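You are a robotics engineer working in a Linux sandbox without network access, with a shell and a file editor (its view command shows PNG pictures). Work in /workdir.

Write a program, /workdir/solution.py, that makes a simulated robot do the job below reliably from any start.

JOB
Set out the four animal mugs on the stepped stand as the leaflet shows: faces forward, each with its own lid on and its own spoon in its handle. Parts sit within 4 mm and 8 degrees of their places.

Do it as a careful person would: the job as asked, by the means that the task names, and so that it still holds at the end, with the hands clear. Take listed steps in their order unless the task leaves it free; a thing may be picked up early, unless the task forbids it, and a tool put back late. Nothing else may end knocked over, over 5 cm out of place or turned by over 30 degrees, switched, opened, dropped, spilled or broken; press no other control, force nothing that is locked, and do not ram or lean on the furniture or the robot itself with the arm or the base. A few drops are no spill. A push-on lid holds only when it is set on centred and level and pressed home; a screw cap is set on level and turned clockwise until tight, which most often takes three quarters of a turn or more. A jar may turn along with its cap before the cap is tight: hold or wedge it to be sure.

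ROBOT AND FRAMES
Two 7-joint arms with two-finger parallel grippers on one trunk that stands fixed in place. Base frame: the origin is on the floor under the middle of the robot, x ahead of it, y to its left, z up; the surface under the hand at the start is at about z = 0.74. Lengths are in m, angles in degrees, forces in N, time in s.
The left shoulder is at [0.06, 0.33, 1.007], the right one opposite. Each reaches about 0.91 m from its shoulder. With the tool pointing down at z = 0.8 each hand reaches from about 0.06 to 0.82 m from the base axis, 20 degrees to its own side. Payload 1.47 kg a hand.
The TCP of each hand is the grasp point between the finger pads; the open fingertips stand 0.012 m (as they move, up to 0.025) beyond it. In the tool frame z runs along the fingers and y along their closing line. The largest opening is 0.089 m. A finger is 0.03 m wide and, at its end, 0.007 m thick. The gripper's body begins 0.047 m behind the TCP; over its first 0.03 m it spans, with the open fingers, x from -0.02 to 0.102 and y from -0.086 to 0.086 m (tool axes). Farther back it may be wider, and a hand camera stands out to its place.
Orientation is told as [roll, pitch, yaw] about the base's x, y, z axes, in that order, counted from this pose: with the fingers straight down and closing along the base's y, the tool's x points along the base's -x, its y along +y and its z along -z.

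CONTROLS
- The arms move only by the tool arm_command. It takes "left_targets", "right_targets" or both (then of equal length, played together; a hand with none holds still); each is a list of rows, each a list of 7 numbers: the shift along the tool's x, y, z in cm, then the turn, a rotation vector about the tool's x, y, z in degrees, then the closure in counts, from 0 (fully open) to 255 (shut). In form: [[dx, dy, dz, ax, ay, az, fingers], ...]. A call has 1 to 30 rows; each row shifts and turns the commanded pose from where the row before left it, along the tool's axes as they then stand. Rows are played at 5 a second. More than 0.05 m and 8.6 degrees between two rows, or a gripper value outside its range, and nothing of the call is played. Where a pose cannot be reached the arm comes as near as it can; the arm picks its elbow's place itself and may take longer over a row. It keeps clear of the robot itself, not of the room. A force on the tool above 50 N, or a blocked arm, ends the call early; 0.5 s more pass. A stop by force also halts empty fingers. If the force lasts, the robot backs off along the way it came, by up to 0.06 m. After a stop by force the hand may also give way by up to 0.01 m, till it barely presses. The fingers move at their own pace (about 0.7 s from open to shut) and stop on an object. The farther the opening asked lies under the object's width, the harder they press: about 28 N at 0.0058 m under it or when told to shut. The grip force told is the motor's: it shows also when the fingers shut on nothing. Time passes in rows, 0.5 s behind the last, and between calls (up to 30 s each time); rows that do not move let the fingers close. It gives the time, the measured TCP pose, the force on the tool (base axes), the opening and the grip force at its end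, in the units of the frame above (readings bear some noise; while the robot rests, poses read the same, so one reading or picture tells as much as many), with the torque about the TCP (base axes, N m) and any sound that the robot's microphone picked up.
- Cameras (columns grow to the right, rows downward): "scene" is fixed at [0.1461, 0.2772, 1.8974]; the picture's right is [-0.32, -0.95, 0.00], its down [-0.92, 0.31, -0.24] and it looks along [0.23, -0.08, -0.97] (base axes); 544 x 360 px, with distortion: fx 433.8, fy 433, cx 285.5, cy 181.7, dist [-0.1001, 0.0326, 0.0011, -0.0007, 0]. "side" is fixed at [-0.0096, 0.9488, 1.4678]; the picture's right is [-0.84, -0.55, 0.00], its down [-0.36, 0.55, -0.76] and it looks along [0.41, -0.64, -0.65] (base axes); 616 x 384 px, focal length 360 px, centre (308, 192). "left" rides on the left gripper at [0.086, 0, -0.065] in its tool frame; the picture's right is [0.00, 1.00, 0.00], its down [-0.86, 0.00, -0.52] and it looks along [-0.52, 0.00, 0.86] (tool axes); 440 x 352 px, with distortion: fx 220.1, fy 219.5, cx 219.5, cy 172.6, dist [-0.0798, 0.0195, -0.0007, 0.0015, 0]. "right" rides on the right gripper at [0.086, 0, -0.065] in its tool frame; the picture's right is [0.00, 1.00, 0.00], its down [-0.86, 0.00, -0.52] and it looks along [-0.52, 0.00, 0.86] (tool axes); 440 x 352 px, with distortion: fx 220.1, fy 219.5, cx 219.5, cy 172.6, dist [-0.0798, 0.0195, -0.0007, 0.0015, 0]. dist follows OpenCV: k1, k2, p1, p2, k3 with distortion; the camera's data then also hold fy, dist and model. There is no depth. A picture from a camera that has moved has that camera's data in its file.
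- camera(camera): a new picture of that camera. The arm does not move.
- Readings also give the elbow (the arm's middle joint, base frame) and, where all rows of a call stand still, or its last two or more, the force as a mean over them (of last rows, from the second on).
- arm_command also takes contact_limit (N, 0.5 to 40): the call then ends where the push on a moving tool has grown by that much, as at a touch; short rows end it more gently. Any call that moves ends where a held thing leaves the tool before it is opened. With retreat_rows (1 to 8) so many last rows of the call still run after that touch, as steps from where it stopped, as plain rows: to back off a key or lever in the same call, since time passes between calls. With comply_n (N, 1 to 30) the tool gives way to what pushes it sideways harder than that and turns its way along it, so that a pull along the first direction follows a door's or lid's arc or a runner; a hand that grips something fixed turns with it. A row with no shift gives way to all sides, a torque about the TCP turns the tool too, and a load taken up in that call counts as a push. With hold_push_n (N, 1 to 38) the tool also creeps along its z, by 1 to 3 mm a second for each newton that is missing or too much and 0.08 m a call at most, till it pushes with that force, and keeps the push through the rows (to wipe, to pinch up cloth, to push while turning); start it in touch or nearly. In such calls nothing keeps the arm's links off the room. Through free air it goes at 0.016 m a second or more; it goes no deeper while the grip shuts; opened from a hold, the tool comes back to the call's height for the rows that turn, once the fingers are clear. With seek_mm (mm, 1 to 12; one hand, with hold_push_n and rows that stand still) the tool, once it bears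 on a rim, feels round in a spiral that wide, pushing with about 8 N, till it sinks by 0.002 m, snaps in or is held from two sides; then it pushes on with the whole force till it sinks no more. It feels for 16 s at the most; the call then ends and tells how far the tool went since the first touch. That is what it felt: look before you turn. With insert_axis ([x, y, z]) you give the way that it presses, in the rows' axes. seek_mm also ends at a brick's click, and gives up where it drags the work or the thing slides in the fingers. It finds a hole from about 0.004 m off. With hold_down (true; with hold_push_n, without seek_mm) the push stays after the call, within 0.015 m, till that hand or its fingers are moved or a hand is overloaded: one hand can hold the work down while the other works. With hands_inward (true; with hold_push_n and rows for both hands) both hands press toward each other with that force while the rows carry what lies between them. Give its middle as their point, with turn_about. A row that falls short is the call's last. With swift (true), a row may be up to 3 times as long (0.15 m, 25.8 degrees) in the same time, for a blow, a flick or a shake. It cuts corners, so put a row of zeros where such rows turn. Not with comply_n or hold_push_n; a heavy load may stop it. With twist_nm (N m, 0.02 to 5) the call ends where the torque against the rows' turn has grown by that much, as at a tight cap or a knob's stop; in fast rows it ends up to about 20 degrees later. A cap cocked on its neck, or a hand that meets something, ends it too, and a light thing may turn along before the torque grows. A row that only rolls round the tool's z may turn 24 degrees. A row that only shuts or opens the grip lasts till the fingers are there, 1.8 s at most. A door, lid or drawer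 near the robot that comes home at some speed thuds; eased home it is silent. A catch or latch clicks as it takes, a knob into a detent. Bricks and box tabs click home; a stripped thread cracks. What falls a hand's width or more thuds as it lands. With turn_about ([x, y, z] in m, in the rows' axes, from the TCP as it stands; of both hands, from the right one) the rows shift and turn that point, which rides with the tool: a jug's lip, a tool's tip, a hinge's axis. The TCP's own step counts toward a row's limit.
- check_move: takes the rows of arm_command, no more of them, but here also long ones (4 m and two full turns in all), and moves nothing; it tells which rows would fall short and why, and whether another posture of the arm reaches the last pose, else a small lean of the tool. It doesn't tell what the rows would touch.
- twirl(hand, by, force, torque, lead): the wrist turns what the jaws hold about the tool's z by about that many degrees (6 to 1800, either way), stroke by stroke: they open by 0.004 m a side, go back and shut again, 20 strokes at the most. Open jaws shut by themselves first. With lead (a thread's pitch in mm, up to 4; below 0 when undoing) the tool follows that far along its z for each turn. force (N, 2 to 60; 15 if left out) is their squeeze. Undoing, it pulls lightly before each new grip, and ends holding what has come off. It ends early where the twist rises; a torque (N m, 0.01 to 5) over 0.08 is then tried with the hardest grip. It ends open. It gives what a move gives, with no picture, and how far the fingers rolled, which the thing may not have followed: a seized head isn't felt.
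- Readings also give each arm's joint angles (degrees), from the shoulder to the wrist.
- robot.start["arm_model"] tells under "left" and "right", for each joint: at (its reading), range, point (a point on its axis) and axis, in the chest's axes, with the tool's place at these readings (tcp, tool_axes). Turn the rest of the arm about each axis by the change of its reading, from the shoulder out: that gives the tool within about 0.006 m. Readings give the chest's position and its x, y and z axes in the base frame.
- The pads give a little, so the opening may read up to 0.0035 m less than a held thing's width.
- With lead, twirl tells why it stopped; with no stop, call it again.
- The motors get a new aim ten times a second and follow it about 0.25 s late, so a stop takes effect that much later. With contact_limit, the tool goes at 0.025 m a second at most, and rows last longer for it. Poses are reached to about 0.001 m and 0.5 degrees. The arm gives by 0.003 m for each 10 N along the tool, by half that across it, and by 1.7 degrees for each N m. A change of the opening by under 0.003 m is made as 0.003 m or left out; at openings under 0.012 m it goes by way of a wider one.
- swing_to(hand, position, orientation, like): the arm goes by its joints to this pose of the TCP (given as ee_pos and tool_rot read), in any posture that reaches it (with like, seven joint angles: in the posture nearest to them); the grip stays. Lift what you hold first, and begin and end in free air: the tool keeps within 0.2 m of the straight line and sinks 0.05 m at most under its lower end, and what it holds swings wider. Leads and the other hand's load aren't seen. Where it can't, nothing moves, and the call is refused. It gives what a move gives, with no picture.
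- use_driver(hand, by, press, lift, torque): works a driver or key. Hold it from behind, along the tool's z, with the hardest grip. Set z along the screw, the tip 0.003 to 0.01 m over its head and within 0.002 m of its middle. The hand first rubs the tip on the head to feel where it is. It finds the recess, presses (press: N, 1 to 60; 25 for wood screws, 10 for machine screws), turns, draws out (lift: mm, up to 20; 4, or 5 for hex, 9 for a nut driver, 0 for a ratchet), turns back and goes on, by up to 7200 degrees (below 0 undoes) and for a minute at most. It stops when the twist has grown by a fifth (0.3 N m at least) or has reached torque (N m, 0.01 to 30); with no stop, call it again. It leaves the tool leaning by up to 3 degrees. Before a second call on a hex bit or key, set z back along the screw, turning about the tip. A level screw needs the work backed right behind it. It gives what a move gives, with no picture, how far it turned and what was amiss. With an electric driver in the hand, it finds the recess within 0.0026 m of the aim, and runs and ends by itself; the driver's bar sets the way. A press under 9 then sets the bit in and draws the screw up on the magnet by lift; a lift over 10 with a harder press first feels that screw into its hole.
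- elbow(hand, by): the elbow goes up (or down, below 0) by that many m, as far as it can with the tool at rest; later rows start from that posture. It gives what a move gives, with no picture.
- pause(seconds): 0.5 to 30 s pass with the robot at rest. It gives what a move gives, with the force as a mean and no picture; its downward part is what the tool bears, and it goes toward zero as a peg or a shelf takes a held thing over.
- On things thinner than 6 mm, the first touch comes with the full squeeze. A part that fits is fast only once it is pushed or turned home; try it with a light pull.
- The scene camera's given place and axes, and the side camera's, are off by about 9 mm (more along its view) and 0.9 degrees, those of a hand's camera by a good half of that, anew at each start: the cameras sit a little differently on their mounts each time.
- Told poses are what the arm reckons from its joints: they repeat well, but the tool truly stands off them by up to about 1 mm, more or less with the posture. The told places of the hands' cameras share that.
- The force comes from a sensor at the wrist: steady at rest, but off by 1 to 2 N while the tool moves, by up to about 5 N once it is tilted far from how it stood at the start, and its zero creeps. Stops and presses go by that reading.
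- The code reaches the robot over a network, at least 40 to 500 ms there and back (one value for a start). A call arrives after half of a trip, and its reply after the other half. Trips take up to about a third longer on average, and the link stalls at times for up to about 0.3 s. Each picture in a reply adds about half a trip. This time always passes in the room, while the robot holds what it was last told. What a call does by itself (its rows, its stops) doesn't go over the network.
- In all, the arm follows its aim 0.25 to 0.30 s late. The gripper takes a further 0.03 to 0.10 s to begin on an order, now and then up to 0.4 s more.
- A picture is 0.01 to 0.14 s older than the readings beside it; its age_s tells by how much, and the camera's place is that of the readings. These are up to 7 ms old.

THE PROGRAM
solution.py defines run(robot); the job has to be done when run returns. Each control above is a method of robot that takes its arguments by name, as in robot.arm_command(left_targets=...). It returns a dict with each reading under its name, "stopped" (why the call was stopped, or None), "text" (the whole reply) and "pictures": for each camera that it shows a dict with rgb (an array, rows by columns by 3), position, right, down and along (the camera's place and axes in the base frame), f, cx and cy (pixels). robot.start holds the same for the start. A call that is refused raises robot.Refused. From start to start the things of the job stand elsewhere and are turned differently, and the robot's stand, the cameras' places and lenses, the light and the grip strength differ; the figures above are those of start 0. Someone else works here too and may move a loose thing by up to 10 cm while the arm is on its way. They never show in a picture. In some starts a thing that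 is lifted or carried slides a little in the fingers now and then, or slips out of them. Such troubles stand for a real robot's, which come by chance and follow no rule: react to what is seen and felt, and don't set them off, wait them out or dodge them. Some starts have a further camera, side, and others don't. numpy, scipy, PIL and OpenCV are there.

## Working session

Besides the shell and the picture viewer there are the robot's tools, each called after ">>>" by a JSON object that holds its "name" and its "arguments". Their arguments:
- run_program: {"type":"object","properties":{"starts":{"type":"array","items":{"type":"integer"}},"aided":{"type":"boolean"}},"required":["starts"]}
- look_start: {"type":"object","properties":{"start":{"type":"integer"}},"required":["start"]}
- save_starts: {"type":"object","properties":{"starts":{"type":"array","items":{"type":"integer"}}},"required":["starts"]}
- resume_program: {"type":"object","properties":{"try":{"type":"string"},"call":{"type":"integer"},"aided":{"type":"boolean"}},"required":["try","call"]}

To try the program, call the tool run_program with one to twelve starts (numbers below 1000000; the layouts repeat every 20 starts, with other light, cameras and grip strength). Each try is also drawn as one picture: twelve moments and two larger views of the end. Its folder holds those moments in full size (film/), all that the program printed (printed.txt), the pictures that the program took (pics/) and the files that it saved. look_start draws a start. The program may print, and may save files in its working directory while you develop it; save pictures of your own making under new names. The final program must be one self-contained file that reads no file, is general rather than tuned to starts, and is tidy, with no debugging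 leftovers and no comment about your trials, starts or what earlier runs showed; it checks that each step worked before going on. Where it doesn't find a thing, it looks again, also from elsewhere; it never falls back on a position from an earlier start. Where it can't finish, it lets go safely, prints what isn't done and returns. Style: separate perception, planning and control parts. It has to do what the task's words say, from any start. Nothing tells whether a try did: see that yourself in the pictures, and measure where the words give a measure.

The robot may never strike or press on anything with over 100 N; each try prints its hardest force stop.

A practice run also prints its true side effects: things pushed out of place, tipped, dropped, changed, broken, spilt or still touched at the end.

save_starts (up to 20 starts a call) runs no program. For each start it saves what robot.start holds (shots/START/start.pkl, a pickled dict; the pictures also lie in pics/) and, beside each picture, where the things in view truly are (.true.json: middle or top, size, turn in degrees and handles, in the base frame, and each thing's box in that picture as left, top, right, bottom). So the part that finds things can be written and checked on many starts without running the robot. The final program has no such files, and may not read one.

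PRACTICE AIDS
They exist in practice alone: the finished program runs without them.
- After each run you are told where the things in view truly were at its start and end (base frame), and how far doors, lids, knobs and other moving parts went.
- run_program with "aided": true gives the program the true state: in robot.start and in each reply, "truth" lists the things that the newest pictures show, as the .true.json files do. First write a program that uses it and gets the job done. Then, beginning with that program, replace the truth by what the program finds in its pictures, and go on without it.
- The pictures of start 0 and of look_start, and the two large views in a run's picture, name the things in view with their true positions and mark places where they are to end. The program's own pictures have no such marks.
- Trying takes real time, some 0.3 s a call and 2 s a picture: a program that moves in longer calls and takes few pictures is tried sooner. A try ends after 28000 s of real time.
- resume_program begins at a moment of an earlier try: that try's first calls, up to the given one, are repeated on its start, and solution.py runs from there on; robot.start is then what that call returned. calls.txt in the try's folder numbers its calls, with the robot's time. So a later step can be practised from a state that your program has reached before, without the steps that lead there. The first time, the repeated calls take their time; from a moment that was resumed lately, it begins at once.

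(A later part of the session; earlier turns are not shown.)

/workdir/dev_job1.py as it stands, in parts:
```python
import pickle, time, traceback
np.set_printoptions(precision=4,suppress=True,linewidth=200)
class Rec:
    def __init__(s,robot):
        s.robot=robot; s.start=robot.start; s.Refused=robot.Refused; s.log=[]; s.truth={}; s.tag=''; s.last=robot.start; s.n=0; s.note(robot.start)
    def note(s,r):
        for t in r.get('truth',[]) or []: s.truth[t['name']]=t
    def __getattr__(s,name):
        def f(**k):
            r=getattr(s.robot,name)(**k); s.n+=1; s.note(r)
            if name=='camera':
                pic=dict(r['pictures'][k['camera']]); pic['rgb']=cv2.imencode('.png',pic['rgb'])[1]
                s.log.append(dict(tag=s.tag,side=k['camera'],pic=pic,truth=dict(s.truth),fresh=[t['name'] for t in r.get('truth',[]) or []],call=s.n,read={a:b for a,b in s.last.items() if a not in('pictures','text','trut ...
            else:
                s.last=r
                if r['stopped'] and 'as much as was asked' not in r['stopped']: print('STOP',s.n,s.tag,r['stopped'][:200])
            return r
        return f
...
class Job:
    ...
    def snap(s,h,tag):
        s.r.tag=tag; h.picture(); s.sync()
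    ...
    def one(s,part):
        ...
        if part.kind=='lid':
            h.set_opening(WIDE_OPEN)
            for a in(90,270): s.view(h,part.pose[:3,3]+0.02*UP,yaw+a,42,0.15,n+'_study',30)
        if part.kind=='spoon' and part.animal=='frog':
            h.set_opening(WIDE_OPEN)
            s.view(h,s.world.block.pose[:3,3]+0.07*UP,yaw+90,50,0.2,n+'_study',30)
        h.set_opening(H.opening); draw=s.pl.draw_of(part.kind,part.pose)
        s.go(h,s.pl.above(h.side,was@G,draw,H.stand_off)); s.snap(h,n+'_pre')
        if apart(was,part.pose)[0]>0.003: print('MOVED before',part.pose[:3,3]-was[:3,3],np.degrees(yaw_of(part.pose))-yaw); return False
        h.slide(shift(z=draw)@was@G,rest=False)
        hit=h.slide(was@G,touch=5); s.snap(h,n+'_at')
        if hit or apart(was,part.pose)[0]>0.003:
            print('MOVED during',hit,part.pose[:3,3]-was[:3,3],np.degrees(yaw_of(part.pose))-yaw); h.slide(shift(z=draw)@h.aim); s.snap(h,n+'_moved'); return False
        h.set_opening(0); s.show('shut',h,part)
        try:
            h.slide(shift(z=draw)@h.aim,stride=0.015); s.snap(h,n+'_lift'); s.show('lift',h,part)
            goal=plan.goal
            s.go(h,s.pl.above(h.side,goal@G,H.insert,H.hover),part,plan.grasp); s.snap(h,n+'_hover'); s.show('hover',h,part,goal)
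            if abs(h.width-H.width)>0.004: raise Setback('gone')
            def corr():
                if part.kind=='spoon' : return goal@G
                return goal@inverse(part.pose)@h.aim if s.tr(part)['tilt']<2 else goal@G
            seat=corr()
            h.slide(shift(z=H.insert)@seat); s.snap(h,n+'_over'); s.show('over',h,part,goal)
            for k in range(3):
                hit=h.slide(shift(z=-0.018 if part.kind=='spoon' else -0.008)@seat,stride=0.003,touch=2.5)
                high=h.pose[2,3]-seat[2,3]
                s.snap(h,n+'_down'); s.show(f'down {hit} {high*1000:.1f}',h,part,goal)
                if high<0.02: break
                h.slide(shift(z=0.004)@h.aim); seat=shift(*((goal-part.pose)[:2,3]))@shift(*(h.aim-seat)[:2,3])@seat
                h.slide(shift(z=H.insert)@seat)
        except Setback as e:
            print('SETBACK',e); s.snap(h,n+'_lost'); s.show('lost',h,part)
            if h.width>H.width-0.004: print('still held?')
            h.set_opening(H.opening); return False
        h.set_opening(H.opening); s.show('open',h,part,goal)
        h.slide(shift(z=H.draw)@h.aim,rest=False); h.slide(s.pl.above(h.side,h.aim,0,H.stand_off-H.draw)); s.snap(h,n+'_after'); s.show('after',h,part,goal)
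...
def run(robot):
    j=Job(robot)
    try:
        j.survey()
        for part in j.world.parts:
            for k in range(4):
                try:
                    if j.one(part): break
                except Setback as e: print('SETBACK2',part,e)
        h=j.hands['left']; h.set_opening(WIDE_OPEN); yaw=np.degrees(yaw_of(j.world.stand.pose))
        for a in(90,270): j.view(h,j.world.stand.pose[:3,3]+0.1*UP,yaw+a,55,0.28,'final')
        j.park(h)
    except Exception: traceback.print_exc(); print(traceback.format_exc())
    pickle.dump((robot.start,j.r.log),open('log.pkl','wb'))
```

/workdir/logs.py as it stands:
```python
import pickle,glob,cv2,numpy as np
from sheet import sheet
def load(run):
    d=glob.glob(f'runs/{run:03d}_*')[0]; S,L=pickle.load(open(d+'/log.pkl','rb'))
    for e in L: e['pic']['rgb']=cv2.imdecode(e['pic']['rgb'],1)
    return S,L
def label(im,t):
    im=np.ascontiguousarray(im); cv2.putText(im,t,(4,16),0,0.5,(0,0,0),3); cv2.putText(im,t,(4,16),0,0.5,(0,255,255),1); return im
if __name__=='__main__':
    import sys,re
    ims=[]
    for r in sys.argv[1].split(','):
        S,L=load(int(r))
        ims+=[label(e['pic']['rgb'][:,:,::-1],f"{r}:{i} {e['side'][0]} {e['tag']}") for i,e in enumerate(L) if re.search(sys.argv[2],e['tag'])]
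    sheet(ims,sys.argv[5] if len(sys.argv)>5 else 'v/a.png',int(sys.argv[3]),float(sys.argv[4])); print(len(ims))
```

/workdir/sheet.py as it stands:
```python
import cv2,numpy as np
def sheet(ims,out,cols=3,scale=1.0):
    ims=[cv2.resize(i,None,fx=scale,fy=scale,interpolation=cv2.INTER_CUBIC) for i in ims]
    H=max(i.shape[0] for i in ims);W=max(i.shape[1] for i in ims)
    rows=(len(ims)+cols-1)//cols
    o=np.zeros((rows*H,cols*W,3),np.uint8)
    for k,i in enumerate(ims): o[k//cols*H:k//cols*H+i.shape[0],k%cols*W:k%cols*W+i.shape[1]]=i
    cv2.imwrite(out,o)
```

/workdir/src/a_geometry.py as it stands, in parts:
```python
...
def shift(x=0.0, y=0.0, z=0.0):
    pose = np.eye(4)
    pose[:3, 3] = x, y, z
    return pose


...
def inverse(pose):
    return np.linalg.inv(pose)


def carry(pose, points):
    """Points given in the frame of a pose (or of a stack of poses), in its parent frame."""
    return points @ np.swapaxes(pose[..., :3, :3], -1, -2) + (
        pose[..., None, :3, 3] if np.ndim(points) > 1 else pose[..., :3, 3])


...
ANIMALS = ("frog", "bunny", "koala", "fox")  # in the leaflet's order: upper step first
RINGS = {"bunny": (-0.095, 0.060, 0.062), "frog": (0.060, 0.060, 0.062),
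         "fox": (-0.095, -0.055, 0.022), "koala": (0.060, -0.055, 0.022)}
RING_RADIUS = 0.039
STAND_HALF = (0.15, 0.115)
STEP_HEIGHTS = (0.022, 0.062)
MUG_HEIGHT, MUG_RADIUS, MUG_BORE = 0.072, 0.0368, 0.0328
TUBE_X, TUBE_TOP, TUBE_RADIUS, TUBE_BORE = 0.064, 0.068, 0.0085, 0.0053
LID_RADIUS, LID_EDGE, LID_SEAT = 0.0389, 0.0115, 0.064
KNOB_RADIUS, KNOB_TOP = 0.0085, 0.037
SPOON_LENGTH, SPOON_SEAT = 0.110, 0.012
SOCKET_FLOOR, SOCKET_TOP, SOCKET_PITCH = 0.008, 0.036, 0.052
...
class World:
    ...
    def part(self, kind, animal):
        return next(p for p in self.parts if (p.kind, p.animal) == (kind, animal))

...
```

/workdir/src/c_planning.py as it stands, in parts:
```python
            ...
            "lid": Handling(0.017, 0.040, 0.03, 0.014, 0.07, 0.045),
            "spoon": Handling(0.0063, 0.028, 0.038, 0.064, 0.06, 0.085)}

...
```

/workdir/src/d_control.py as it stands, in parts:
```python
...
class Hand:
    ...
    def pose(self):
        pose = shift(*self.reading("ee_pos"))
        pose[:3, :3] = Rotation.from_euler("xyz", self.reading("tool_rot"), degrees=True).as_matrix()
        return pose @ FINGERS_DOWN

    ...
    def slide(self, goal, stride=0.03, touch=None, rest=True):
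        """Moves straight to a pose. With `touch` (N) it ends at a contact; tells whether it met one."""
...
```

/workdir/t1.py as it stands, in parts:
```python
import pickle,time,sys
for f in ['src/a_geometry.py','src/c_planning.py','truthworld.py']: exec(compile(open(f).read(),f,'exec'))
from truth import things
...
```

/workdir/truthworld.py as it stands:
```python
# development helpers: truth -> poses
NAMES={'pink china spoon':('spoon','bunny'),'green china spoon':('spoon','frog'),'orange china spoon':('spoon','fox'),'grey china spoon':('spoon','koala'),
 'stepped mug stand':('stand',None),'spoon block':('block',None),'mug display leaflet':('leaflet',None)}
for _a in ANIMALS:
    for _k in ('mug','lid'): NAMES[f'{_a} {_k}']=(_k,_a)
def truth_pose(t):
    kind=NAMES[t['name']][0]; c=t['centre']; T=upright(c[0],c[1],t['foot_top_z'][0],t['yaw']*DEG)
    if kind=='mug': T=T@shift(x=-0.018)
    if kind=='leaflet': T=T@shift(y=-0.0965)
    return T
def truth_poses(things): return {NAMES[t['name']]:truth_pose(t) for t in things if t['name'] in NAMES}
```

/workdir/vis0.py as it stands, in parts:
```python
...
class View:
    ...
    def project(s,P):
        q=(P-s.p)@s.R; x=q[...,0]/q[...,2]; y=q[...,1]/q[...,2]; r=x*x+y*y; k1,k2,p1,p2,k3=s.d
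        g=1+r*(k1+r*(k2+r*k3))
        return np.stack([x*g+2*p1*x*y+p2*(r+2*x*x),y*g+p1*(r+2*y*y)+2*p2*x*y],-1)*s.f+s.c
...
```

View /workdir/v/a.png

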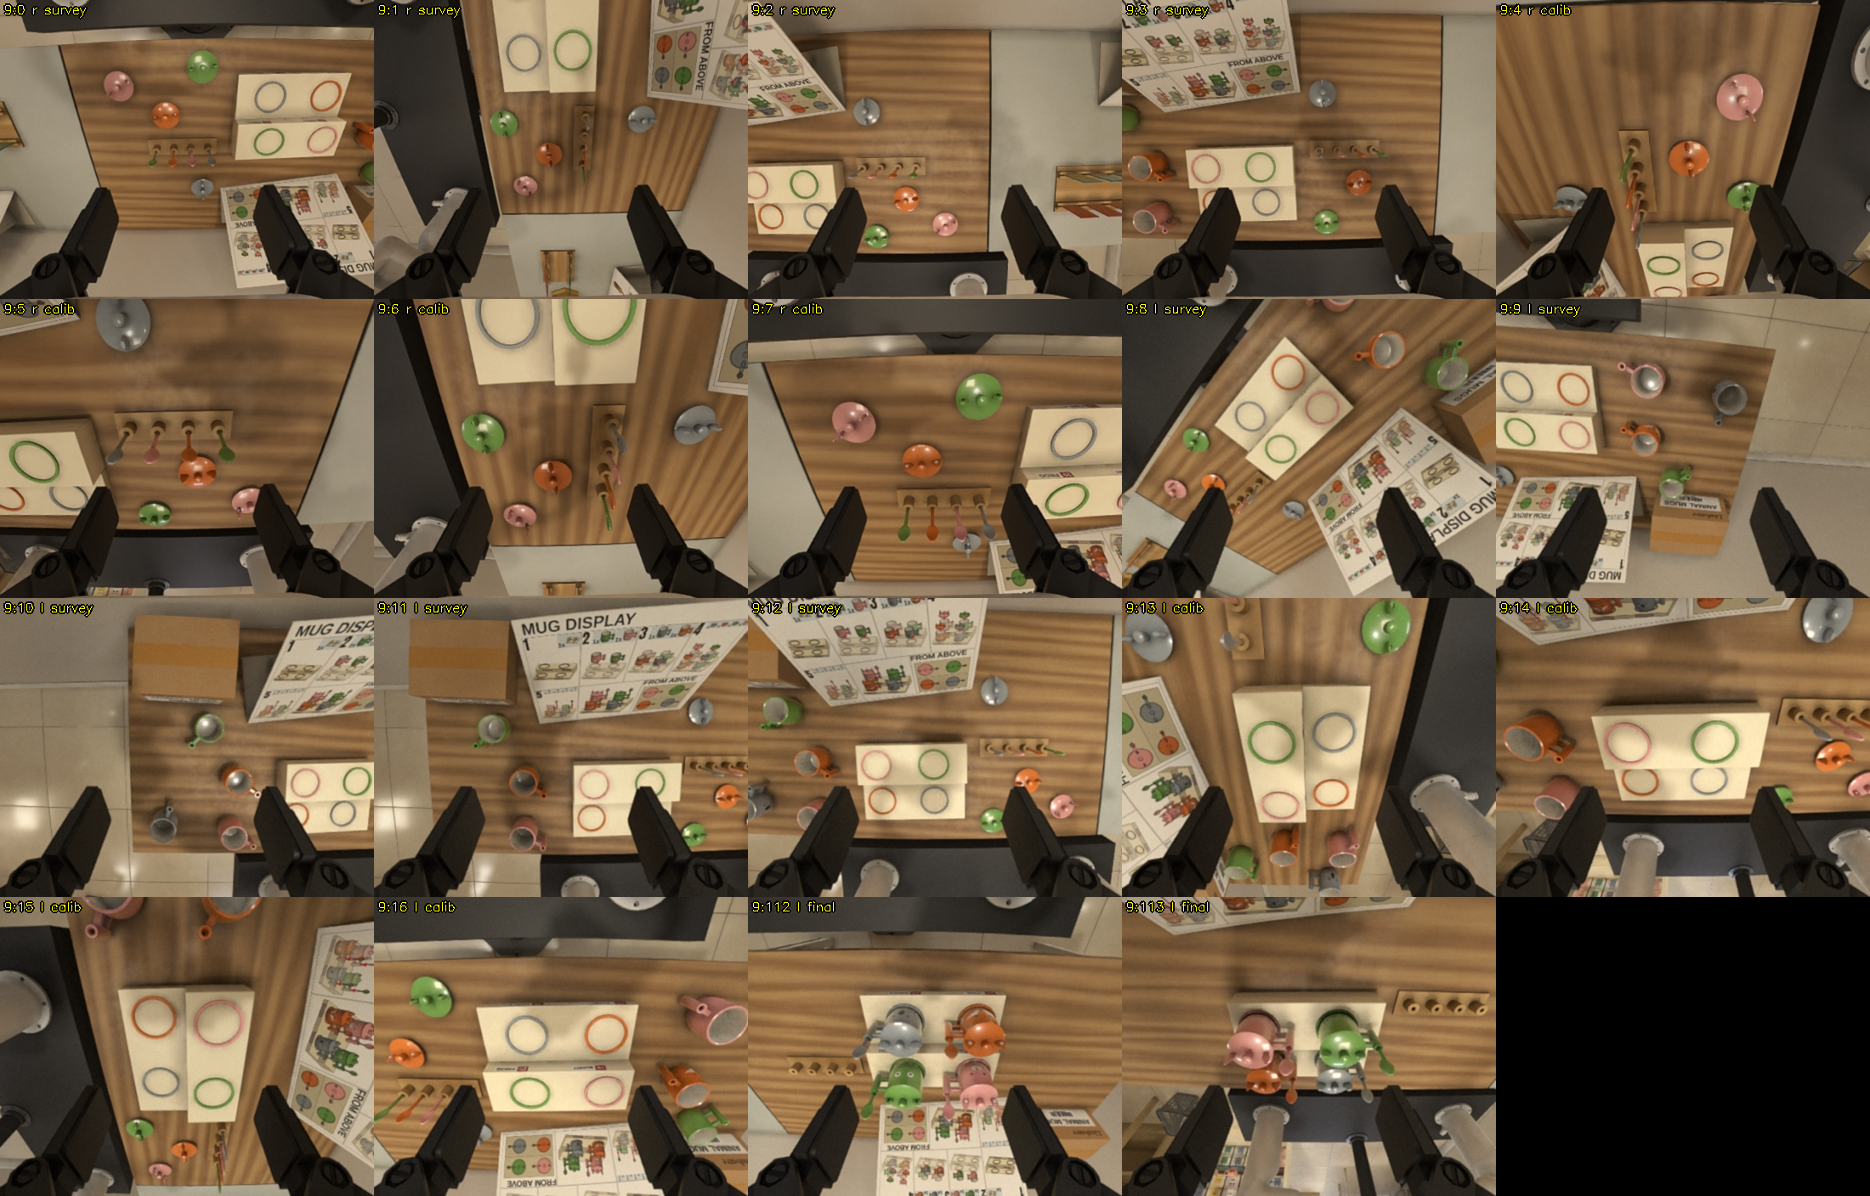

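View /workdir/v/b.png

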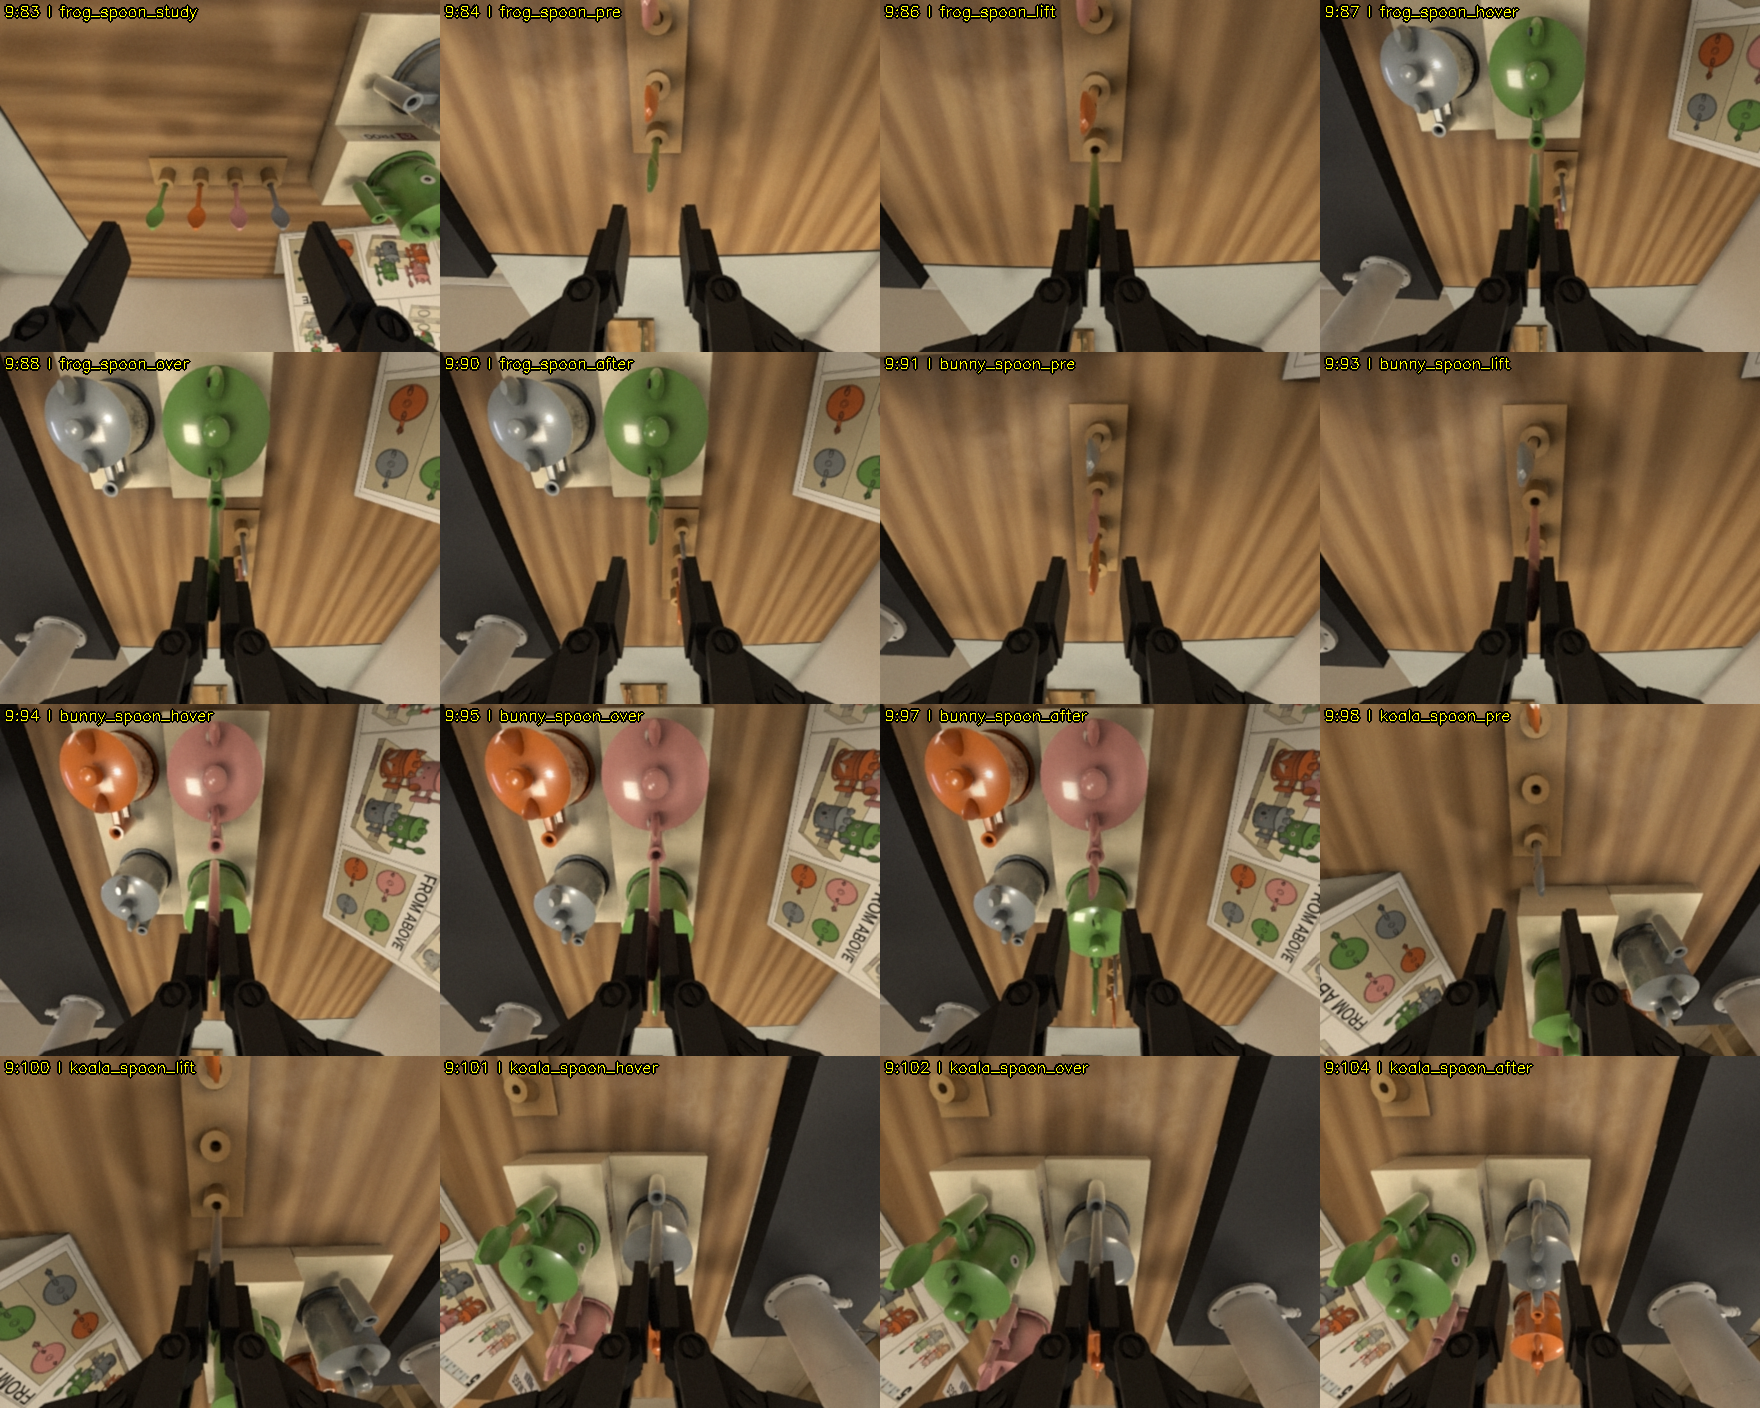

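```bash
cd /workdir && python3 - <<'E'
p='src/a_geometry.py'; s=open(p).read()
s=s.replace('-0.055, 0.022)','-0.055, 0.024)').replace('(0.022, 0.062)','(0.024, 0.062)').replace('0.0389, 0.0115, 0.064','0.0389, 0.0115, 0.065').replace('0.110, 0.012','0.110, 0.020')
open(p,'w').write(s)
p='src/c_planning.py'; s=open(p).read()
s=s.replace('0.038, 0.064, 0.06, 0.085','0.038, 0.057, 0.06, 0.078')
open(p,'w').write(s)
p='dev_job1.py'; s=open(p).read()
s=s.replace("class Rec:","""import builtins
_out=open('dev.txt','w') if __name__!='solution_check' else None
def print(*a): builtins.print(*a,file=_out,flush=True)
class Rec:""")
s=s.replace("-0.018 if part.kind=='spoon' else -0.008","-0.012")
s=s.replace("np.set_printoptions(precision=4","np.set_printoptions(precision=1")
s=s.replace("part.pose[:3,3]-was[:3,3],np","1000*(part.pose[:3,3]-was[:3,3]),np")
s=s.replace("s.snap(h,n+'_down'); s.show","(high>0.008 or part.kind=='spoon') and s.snap(h,n+'_down'); s.show")
s=s.replace("if high<0.02: break","if high<0.012: break")
s=s.replace("h.slide(shift(z=H.insert)@seat); s.snap(h,n+'_over');","h.slide(shift(z=H.insert)@seat); part.kind=='mug' or s.snap(h,n+'_over');")
s=s.replace("h.slide(shift(z=draw)@h.aim,stride=0.015); s.snap(h,n+'_lift');","h.slide(shift(z=draw)@h.aim,stride=0.015); part.kind!='spoon' or s.snap(h,n+'_lift');")
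s=s.replace("    pickle.dump(","    builtins.print('done')\n    pickle.dump(")
open(p,'w').write(s)
E
cat src/a_geometry.py src/c_planning.py src/d_control.py truthworld.py dev_job1.py > solution.py && python3 -c "import solution"; rm -f dev.txt
```

```text
(no output)
```

>>> {"name": "run_program", "arguments": {"starts": [5,10,12,15], "aided": true}}

```text
start 5: the program ran to its end; ended at 506 s after 353 calls; force stops 0; side effects: none; picture: runs/010_start5/film.png
truly, at the start (base frame, m): stepped mug stand middle [0.526, 0.309, 0.773], turned -174.0 degrees; bunny mug middle [0.454, 0.548, 0.776], turned -26.0 degrees; bunny lid middle [0.562, -0.203, 0.762], turned -110.0 degrees; pink china spoon middle [0.543, 0.067, 0.803], turned -90.0 degrees; frog mug middle [0.523, 0.761, 0.776], turned 151.0 degrees; frog lid middle [0.447, 0.069, 0.758], turned -158.0 degrees; green china spoon middle [0.544, -0.037, 0.803], turned -90.0 degrees; fox mug middle [0.623, 0.543, 0.776], turned -55.0 degrees; fox lid middle [0.394, -0.068, 0.758], turned -20.0 degrees; orange china spoon middle [0.544, 0.015, 0.803], turned -90.0 degrees; koala mug middle [0.376, 0.715, 0.776], turned -116.0 degrees; koala lid middle [0.697, 0.049, 0.758], turned 91.0 degrees; grey china spoon middle [0.543, 0.119, 0.803], turned -90.0 degrees; spoon block middle [0.545, 0.041, 0.758], turned -90.0 degrees
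truly, at the end (base frame, m): stepped mug stand middle [0.526, 0.309, 0.773], turned -174.0 degrees; bunny mug middle [0.61, 0.258, 0.838], turned -174.0 degrees; bunny lid middle [0.629, 0.26, 0.889], turned -174.0 degrees; pink china spoon middle [0.564, 0.254, 0.877], turned -173.0 degrees; frog mug middle [0.456, 0.243, 0.838], turned -179.0 degrees; frog lid middle [0.474, 0.243, 0.885], turned -179.0 degrees; green china spoon middle [0.409, 0.243, 0.877], turned -178.0 degrees; fox mug middle [0.598, 0.372, 0.8], turned -175.0 degrees; fox lid middle [0.616, 0.374, 0.847], turned -175.0 degrees; orange china spoon middle [0.552, 0.368, 0.839], turned -174.0 degrees; koala mug middle [0.444, 0.356, 0.8], turned -174.0 degrees; koala lid middle [0.463, 0.358, 0.847], turned -175.0 degrees; grey china spoon middle [0.398, 0.352, 0.839], turned -174.0 degrees; red glass pane middle [0.455, -0.545, 0.794], turned -90.0 degrees; red glass pane middle [0.455, -0.625, 0.794], turned -90.0 degrees; teal glass pane middle [0.555, -0.545, 0.794], turned -90.0 degrees
done

start 10: the program ran to its end; ended at 543 s after 377 calls; force stops 0; side effects: none; picture: runs/010_start10/film.png
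truly, at the start (base frame, m): stepped mug stand middle [0.558, 0.202, 0.773], turned -92.0 degrees; bunny mug middle [0.754, 0.369, 0.776], turned 10.0 degrees; bunny lid middle [0.601, -0.122, 0.762], turned -91.0 degrees; pink china spoon middle [0.722, -0.087, 0.803], turned -74.0 degrees; frog mug middle [0.791, 0.542, 0.776], turned 55.0 degrees; frog lid middle [0.522, -0.013, 0.758], turned 179.0 degrees; green china spoon middle [0.75, -0.187, 0.803], turned -74.0 degrees; fox mug middle [0.613, 0.684, 0.776], turned 110.0 degrees; fox lid middle [0.491, -0.131, 0.758], turned -111.0 degrees; orange china spoon middle [0.736, -0.137, 0.803], turned -74.0 degrees; koala mug middle [0.546, 0.544, 0.776], turned 171.0 degrees; koala lid middle [0.519, -0.271, 0.758], turned 113.0 degrees; grey china spoon middle [0.708, -0.037, 0.803], turned -74.0 degrees; spoon block middle [0.73, -0.111, 0.758], turned -74.0 degrees
truly, at the end (base frame, m): stepped mug stand middle [0.558, 0.202, 0.773], turned -92.0 degrees; bunny mug middle [0.62, 0.277, 0.838], turned -93.0 degrees; bunny lid middle [0.622, 0.296, 0.889], turned -94.0 degrees; pink china spoon middle [0.617, 0.231, 0.877], turned -93.0 degrees; frog mug middle [0.615, 0.123, 0.838], turned -93.0 degrees; frog lid middle [0.617, 0.14, 0.885], turned -93.0 degrees; green china spoon middle [0.613, 0.077, 0.877], turned -92.0 degrees; fox mug middle [0.506, 0.281, 0.8], turned -93.0 degrees; fox lid middle [0.507, 0.3, 0.847], turned -94.0 degrees; orange china spoon middle [0.503, 0.235, 0.839], turned -92.0 degrees; koala mug middle [0.5, 0.127, 0.8], turned -93.0 degrees; koala lid middle [0.501, 0.146, 0.847], turned -93.0 degrees; grey china spoon middle [0.498, 0.081, 0.839], turned -92.0 degrees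; red glass pane middle [0.555, -0.645, 0.794], turned -90.0 degrees
done

start 12: the program ran to its end; ended at 634 s after 364 calls; force stops 0; side effects: none; picture: runs/010_start12/film.png
truly, at the start (base frame, m): stepped mug stand middle [0.383, 0.203, 0.773], turned -91.0 degrees; bunny mug middle [0.402, 0.49, 0.776], turned -4.0 degrees; bunny lid middle [0.579, 0.117, 0.762], turned 85.0 degrees; pink china spoon middle [0.489, -0.064, 0.803], turned -90.0 degrees; frog mug middle [0.441, 0.669, 0.776], turned -127.0 degrees; frog lid middle [0.26, -0.142, 0.758], turned 80.0 degrees; green china spoon middle [0.489, -0.168, 0.803], turned -90.0 degrees; fox mug middle [0.565, 0.481, 0.776], turned 13.0 degrees; fox lid middle [0.375, -0.151, 0.758], turned -130.0 degrees; orange china spoon middle [0.489, -0.116, 0.803], turned -90.0 degrees; koala mug middle [0.25, 0.695, 0.776], turned 78.0 degrees; koala lid middle [0.371, -0.026, 0.758], turned -79.0 degrees; grey china spoon middle [0.489, -0.012, 0.803], turned -90.0 degrees; spoon block middle [0.49, -0.09, 0.758], turned -90.0 degrees; mug display leaflet middle [0.761, 0.272, 0.873], turned -85.0 degrees
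truly, at the end (base frame, m): stepped mug stand middle [0.383, 0.203, 0.773], turned -91.0 degrees; bunny mug middle [0.445, 0.279, 0.838], turned -91.0 degrees; bunny lid middle [0.445, 0.297, 0.889], turned -92.0 degrees; pink china spoon middle [0.443, 0.233, 0.877], turned -91.0 degrees; frog mug middle [0.442, 0.124, 0.838], turned -91.0 degrees; frog lid middle [0.442, 0.141, 0.885], turned -91.0 degrees; green china spoon middle [0.44, 0.078, 0.877], turned -91.0 degrees; fox mug middle [0.329, 0.281, 0.8], turned -91.0 degrees; fox lid middle [0.329, 0.299, 0.847], turned -90.0 degrees; orange china spoon middle [0.328, 0.235, 0.839], turned -91.0 degrees; koala mug middle [0.327, 0.126, 0.8], turned -92.0 degrees; koala lid middle [0.327, 0.144, 0.847], turned -92.0 degrees; grey china spoon middle [0.325, 0.079, 0.839], turned -91.0 degrees; red glass pane middle [0.355, -0.645, 0.794], turned -90.0 degrees; teal glass pane middle [0.455, -0.645, 0.794], turned -90.0 degrees; red glass pane middle [0.355, -0.725, 0.794], turned -90.0 degrees
done

start 15: the program ran to its end; ended at 516 s after 362 calls; force stops 0; side effects: none; picture: runs/010_start15/film.png
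truly, at the start (base frame, m): stepped mug stand middle [0.429, 0.178, 0.773], turned -7.0 degrees; bunny mug middle [0.315, 0.397, 0.776], turned -124.0 degrees; bunny lid middle [0.305, -0.311, 0.762], turned 85.0 degrees; pink china spoon middle [0.473, -0.098, 0.803], turned -88.0 degrees; frog mug middle [0.434, 0.596, 0.776], turned -100.0 degrees; frog lid middle [0.589, -0.133, 0.758], turned 111.0 degrees; green china spoon middle [0.477, -0.202, 0.803], turned -88.0 degrees; fox mug middle [0.506, 0.387, 0.776], turned -175.0 degrees; fox lid middle [0.37, -0.141, 0.758], turned 30.0 degrees; orange china spoon middle [0.475, -0.15, 0.803], turned -88.0 degrees; koala mug middle [0.293, 0.602, 0.776], turned 109.0 degrees; koala lid middle [0.281, -0.02, 0.758], turned 177.0 degrees; grey china spoon middle [0.472, -0.046, 0.803], turned -88.0 degrees; spoon block middle [0.476, -0.124, 0.758], turned -88.0 degrees; mug display leaflet middle [0.711, 0.174, 0.873], turned -92.0 degrees
truly, at the end (base frame, m): stepped mug stand middle [0.429, 0.178, 0.773], turned -7.0 degrees; bunny mug middle [0.359, 0.246, 0.838], turned -8.0 degrees; bunny lid middle [0.341, 0.248, 0.889], turned -7.0 degrees; pink china spoon middle [0.405, 0.24, 0.877], turned -8.0 degrees; frog mug middle [0.514, 0.228, 0.838], turned -8.0 degrees; frog lid middle [0.496, 0.232, 0.885], turned -8.0 degrees; green china spoon middle [0.56, 0.222, 0.877], turned -7.0 degrees; fox mug middle [0.346, 0.132, 0.8], turned -7.0 degrees; fox lid middle [0.327, 0.135, 0.847], turned -7.0 degrees; orange china spoon middle [0.391, 0.127, 0.839], turned -7.0 degrees; koala mug middle [0.5, 0.113, 0.8], turned -8.0 degrees; koala lid middle [0.482, 0.115, 0.847], turned -8.0 degrees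; grey china spoon middle [0.546, 0.107, 0.839], turned -7.0 degrees; red glass pane middle [0.355, -0.695, 0.794], turned -90.0 degrees; teal glass pane middle [0.455, -0.695, 0.794], turned -90.0 degrees; red glass pane middle [0.355, -0.775, 0.794], turned -90.0 degrees
done
```

```bash
cd /workdir && ls runs
```

```text
002_start8
003_start0
004_start0
006_start0
007_start0
008_start0
009_start0
010_start10
010_start12
010_start15
010_start5
```

```bash
cd /workdir && cat > anom.py <<'E'
import sys,re,glob,numpy as np
for d in sorted(sum([glob.glob(f'runs/{int(r):03d}_*') for r in sys.argv[1:]],[])):
    print('==',d); cur=None; st={}
    for l in open(d+'/dev.txt'):
        l=l.rstrip()
        if not l.startswith('  '):
            if re.match(r'\w+_\w+ (left|right)',l): cur=l; st={}
            else: print(' ',cur,'|',l[:220])
            continue
        k=l.split()[0]; m=re.search(r'inhand\[(.*?)\]',l)
        if not m: print(l); continue
        v=np.array(m.group(1).split(),float); tilt=int(re.search(r'tilt(\d+)',l).group(1)); y=re.search(r'yaw(-?\d+)',l); y=int(y.group(1)) if y else 0
        st[k]=v
        if k in('lift','hover','over','down') and 'shut' in st:
            prev=st[{'lift':'shut','hover':'lift','over':'hover','down':'over'}[k]]
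            if np.abs(v-prev).max()>1.9 or tilt>2 or (k=='hover' and abs(y)>2): print(' ',cur,'|',k,'slid',np.round(v-prev,1),'tilt',tilt,'yaw',y)
        if k=='down' and float(l.split()[2])>7: print(' ',cur,'|',l[:150])
        if k=='lost': print(l)
        if k=='after':
            e=np.array(re.search(r'err\[(.*?)\]',l).group(1).split(),float)
            if np.abs(e).max()>2.2 or abs(y)>2: print(' ',cur,'| after',e,y,tilt)
E
python3 anom.py 10; grep -A8 frog_mug runs/010_start5/dev.txt | head -12
```

```text
== runs/010_start10
  bunny_lid left [0. 0. 0.] 1.2 | no view bunny_lid_study
  fox_spoon right [ 0. 12.  0.] 4.9 | after [ 1.1 -2.4  0. ] 0 0
== runs/010_start12
== runs/010_start15
  frog_mug left [  0.   0. 180.] 0.0 | hover slid [-1.   1.9 -0.3] tilt 0 yaw 0
  frog_lid left [  0. -12. 180.] 1.3 | no view frog_lid_study
  frog_lid left [  0. -12. 180.] 1.3 | hover slid [1.5 1.9 4.2] tilt 0 yaw 6
  bunny_lid left [  0.   0. 180.] 0.5 | view bunny_lid_study the left arm refused swing_to: it found no way there; nothing moved
  fox_lid left [0. 0. 0.] 0.1 | hover slid [-1.2  0.2  1.4] tilt 0 yaw -4
  bunny_spoon left [  0.   0. 180.] 1.0 | over slid [-0.1 -0.3 -4.4] tilt 1 yaw 0
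== runs/010_start5
  frog_mug left [   0.    0. -160.] 0.3 | hover slid [-0.2  0.2  4.3] tilt 2 yaw -4
  frog_mug left [   0.    0. -160.] 0.3 | down slid [-0.1 -0.1 -2.6] tilt 0 yaw -4
  frog_mug left [   0.    0. -160.] 0.3 | after [-1.4 -0.4  0. ] -4 0
  bunny_lid left [  0. -12.   0.] 2.7 | no view bunny_lid_study
  koala_lid left [0. 0. 0.] 0.6 | no view koala_lid_study
  koala_spoon left [0. 0. 0.] 0.5 |   down True 47.0 n312 t446.8 w0.0065 F[-0.5  0.1  0.4] tilt1 inhand[  0.3  -0.9 108.7] err[-0.8 -0.7 46. ] yaw0
  fox_spoon left [0. 0. 0.] 0.7 | hover slid [ 0.9  0.2 -2.9] tilt 1 yaw 0
frog_mug left [   0.    0. -160.] 0.3
  shut n63 t97.7 w0.0739 F[-0.1  0.3  0.4] tilt0 inhand[-0.6  0.1 59.9]
  lift n64 t99.3 w0.0739 F[-0.1  0.1 -1.6] tilt0 inhand[-0.3 -0.5 59.9]
  hover n69 t109.0 w0.0732 F[-0.2  0.  -1.9] tilt2 inhand[-0.5 -0.3 64.2] err[-0.3  0.5 26. ] yaw-4
  over n70 t110.6 w0.0732 F[ 0.1 -0.  -2.2] tilt2 inhand[-0.2  0.4 63.9] err[ 0.5 -0.6  8. ] yaw-4
  down True 2.3 n72 t113.5 w0.0732 F[ 0.   0.1 -1.9] tilt0 inhand[-0.3  0.3 61.3] err[-0.4 -0.5  1. ] yaw-4
  open n73 t114.6 w0.0887 F[ 0.   0.  -0.2] tilt0 inhand[-1.1 -0.1 62.5] err[-1.4 -0.4  0. ] yaw-4
  after n76 t117.2 w0.0887 F[-0.   0.2  0.3] tilt0 inhand[ -1.5  -0.4 142.5] err[-1.4 -0.4  0. ] yaw-4
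bunny_mug left [   0.    0. -160.] 0.3
```

```bash
cd /workdir && python3 logs.py 9 '_lid_(study|pre|at|hover|after)' 6 0.72 v/a.png; cat > t1.py <<'E'
from logs import *
import os
for f in ['src/a_geometry.py','truthworld.py']: exec(compile(open(f).read(),f,'exec'))
from vis0 import View
rows={a:[] for a in ANIMALS}
for d in ['009_start0','010_start5','010_start10','010_start12','010_start15']:
    S,L=pickle.load(open(f'runs/{d}/log.pkl','rb'))
    for e in L:
        if e['tag'].endswith('lid_study'):
            e['pic']['rgb']=cv2.imdecode(e['pic']['rgb'],1); a=e['tag'].split('_')[0]; T=truth_pose(e['truth'][a+' lid']); v=View(e['pic'])
            c=v.project(carry(T,np.array([0,0,0.02]))); side='front' if carry(inverse(T),v.p)[1]<0 else 'back'
            im=cv2.getRectSubPix(e['pic']['rgb'],(130,100),(float(c[0]),float(c[1])))[::-1,::-1,::-1]
            rows[a].append(label(cv2.resize(im,None,fx=2.4,fy=2.4,interpolation=cv2.INTER_CUBIC),d[4:]+' '+side))
sheet(sum([(r+[r[0]*0]*6)[:6] for r in rows.values()],[]),'v/b.png',6)
E
python3 t1.py
```

```text
23
```

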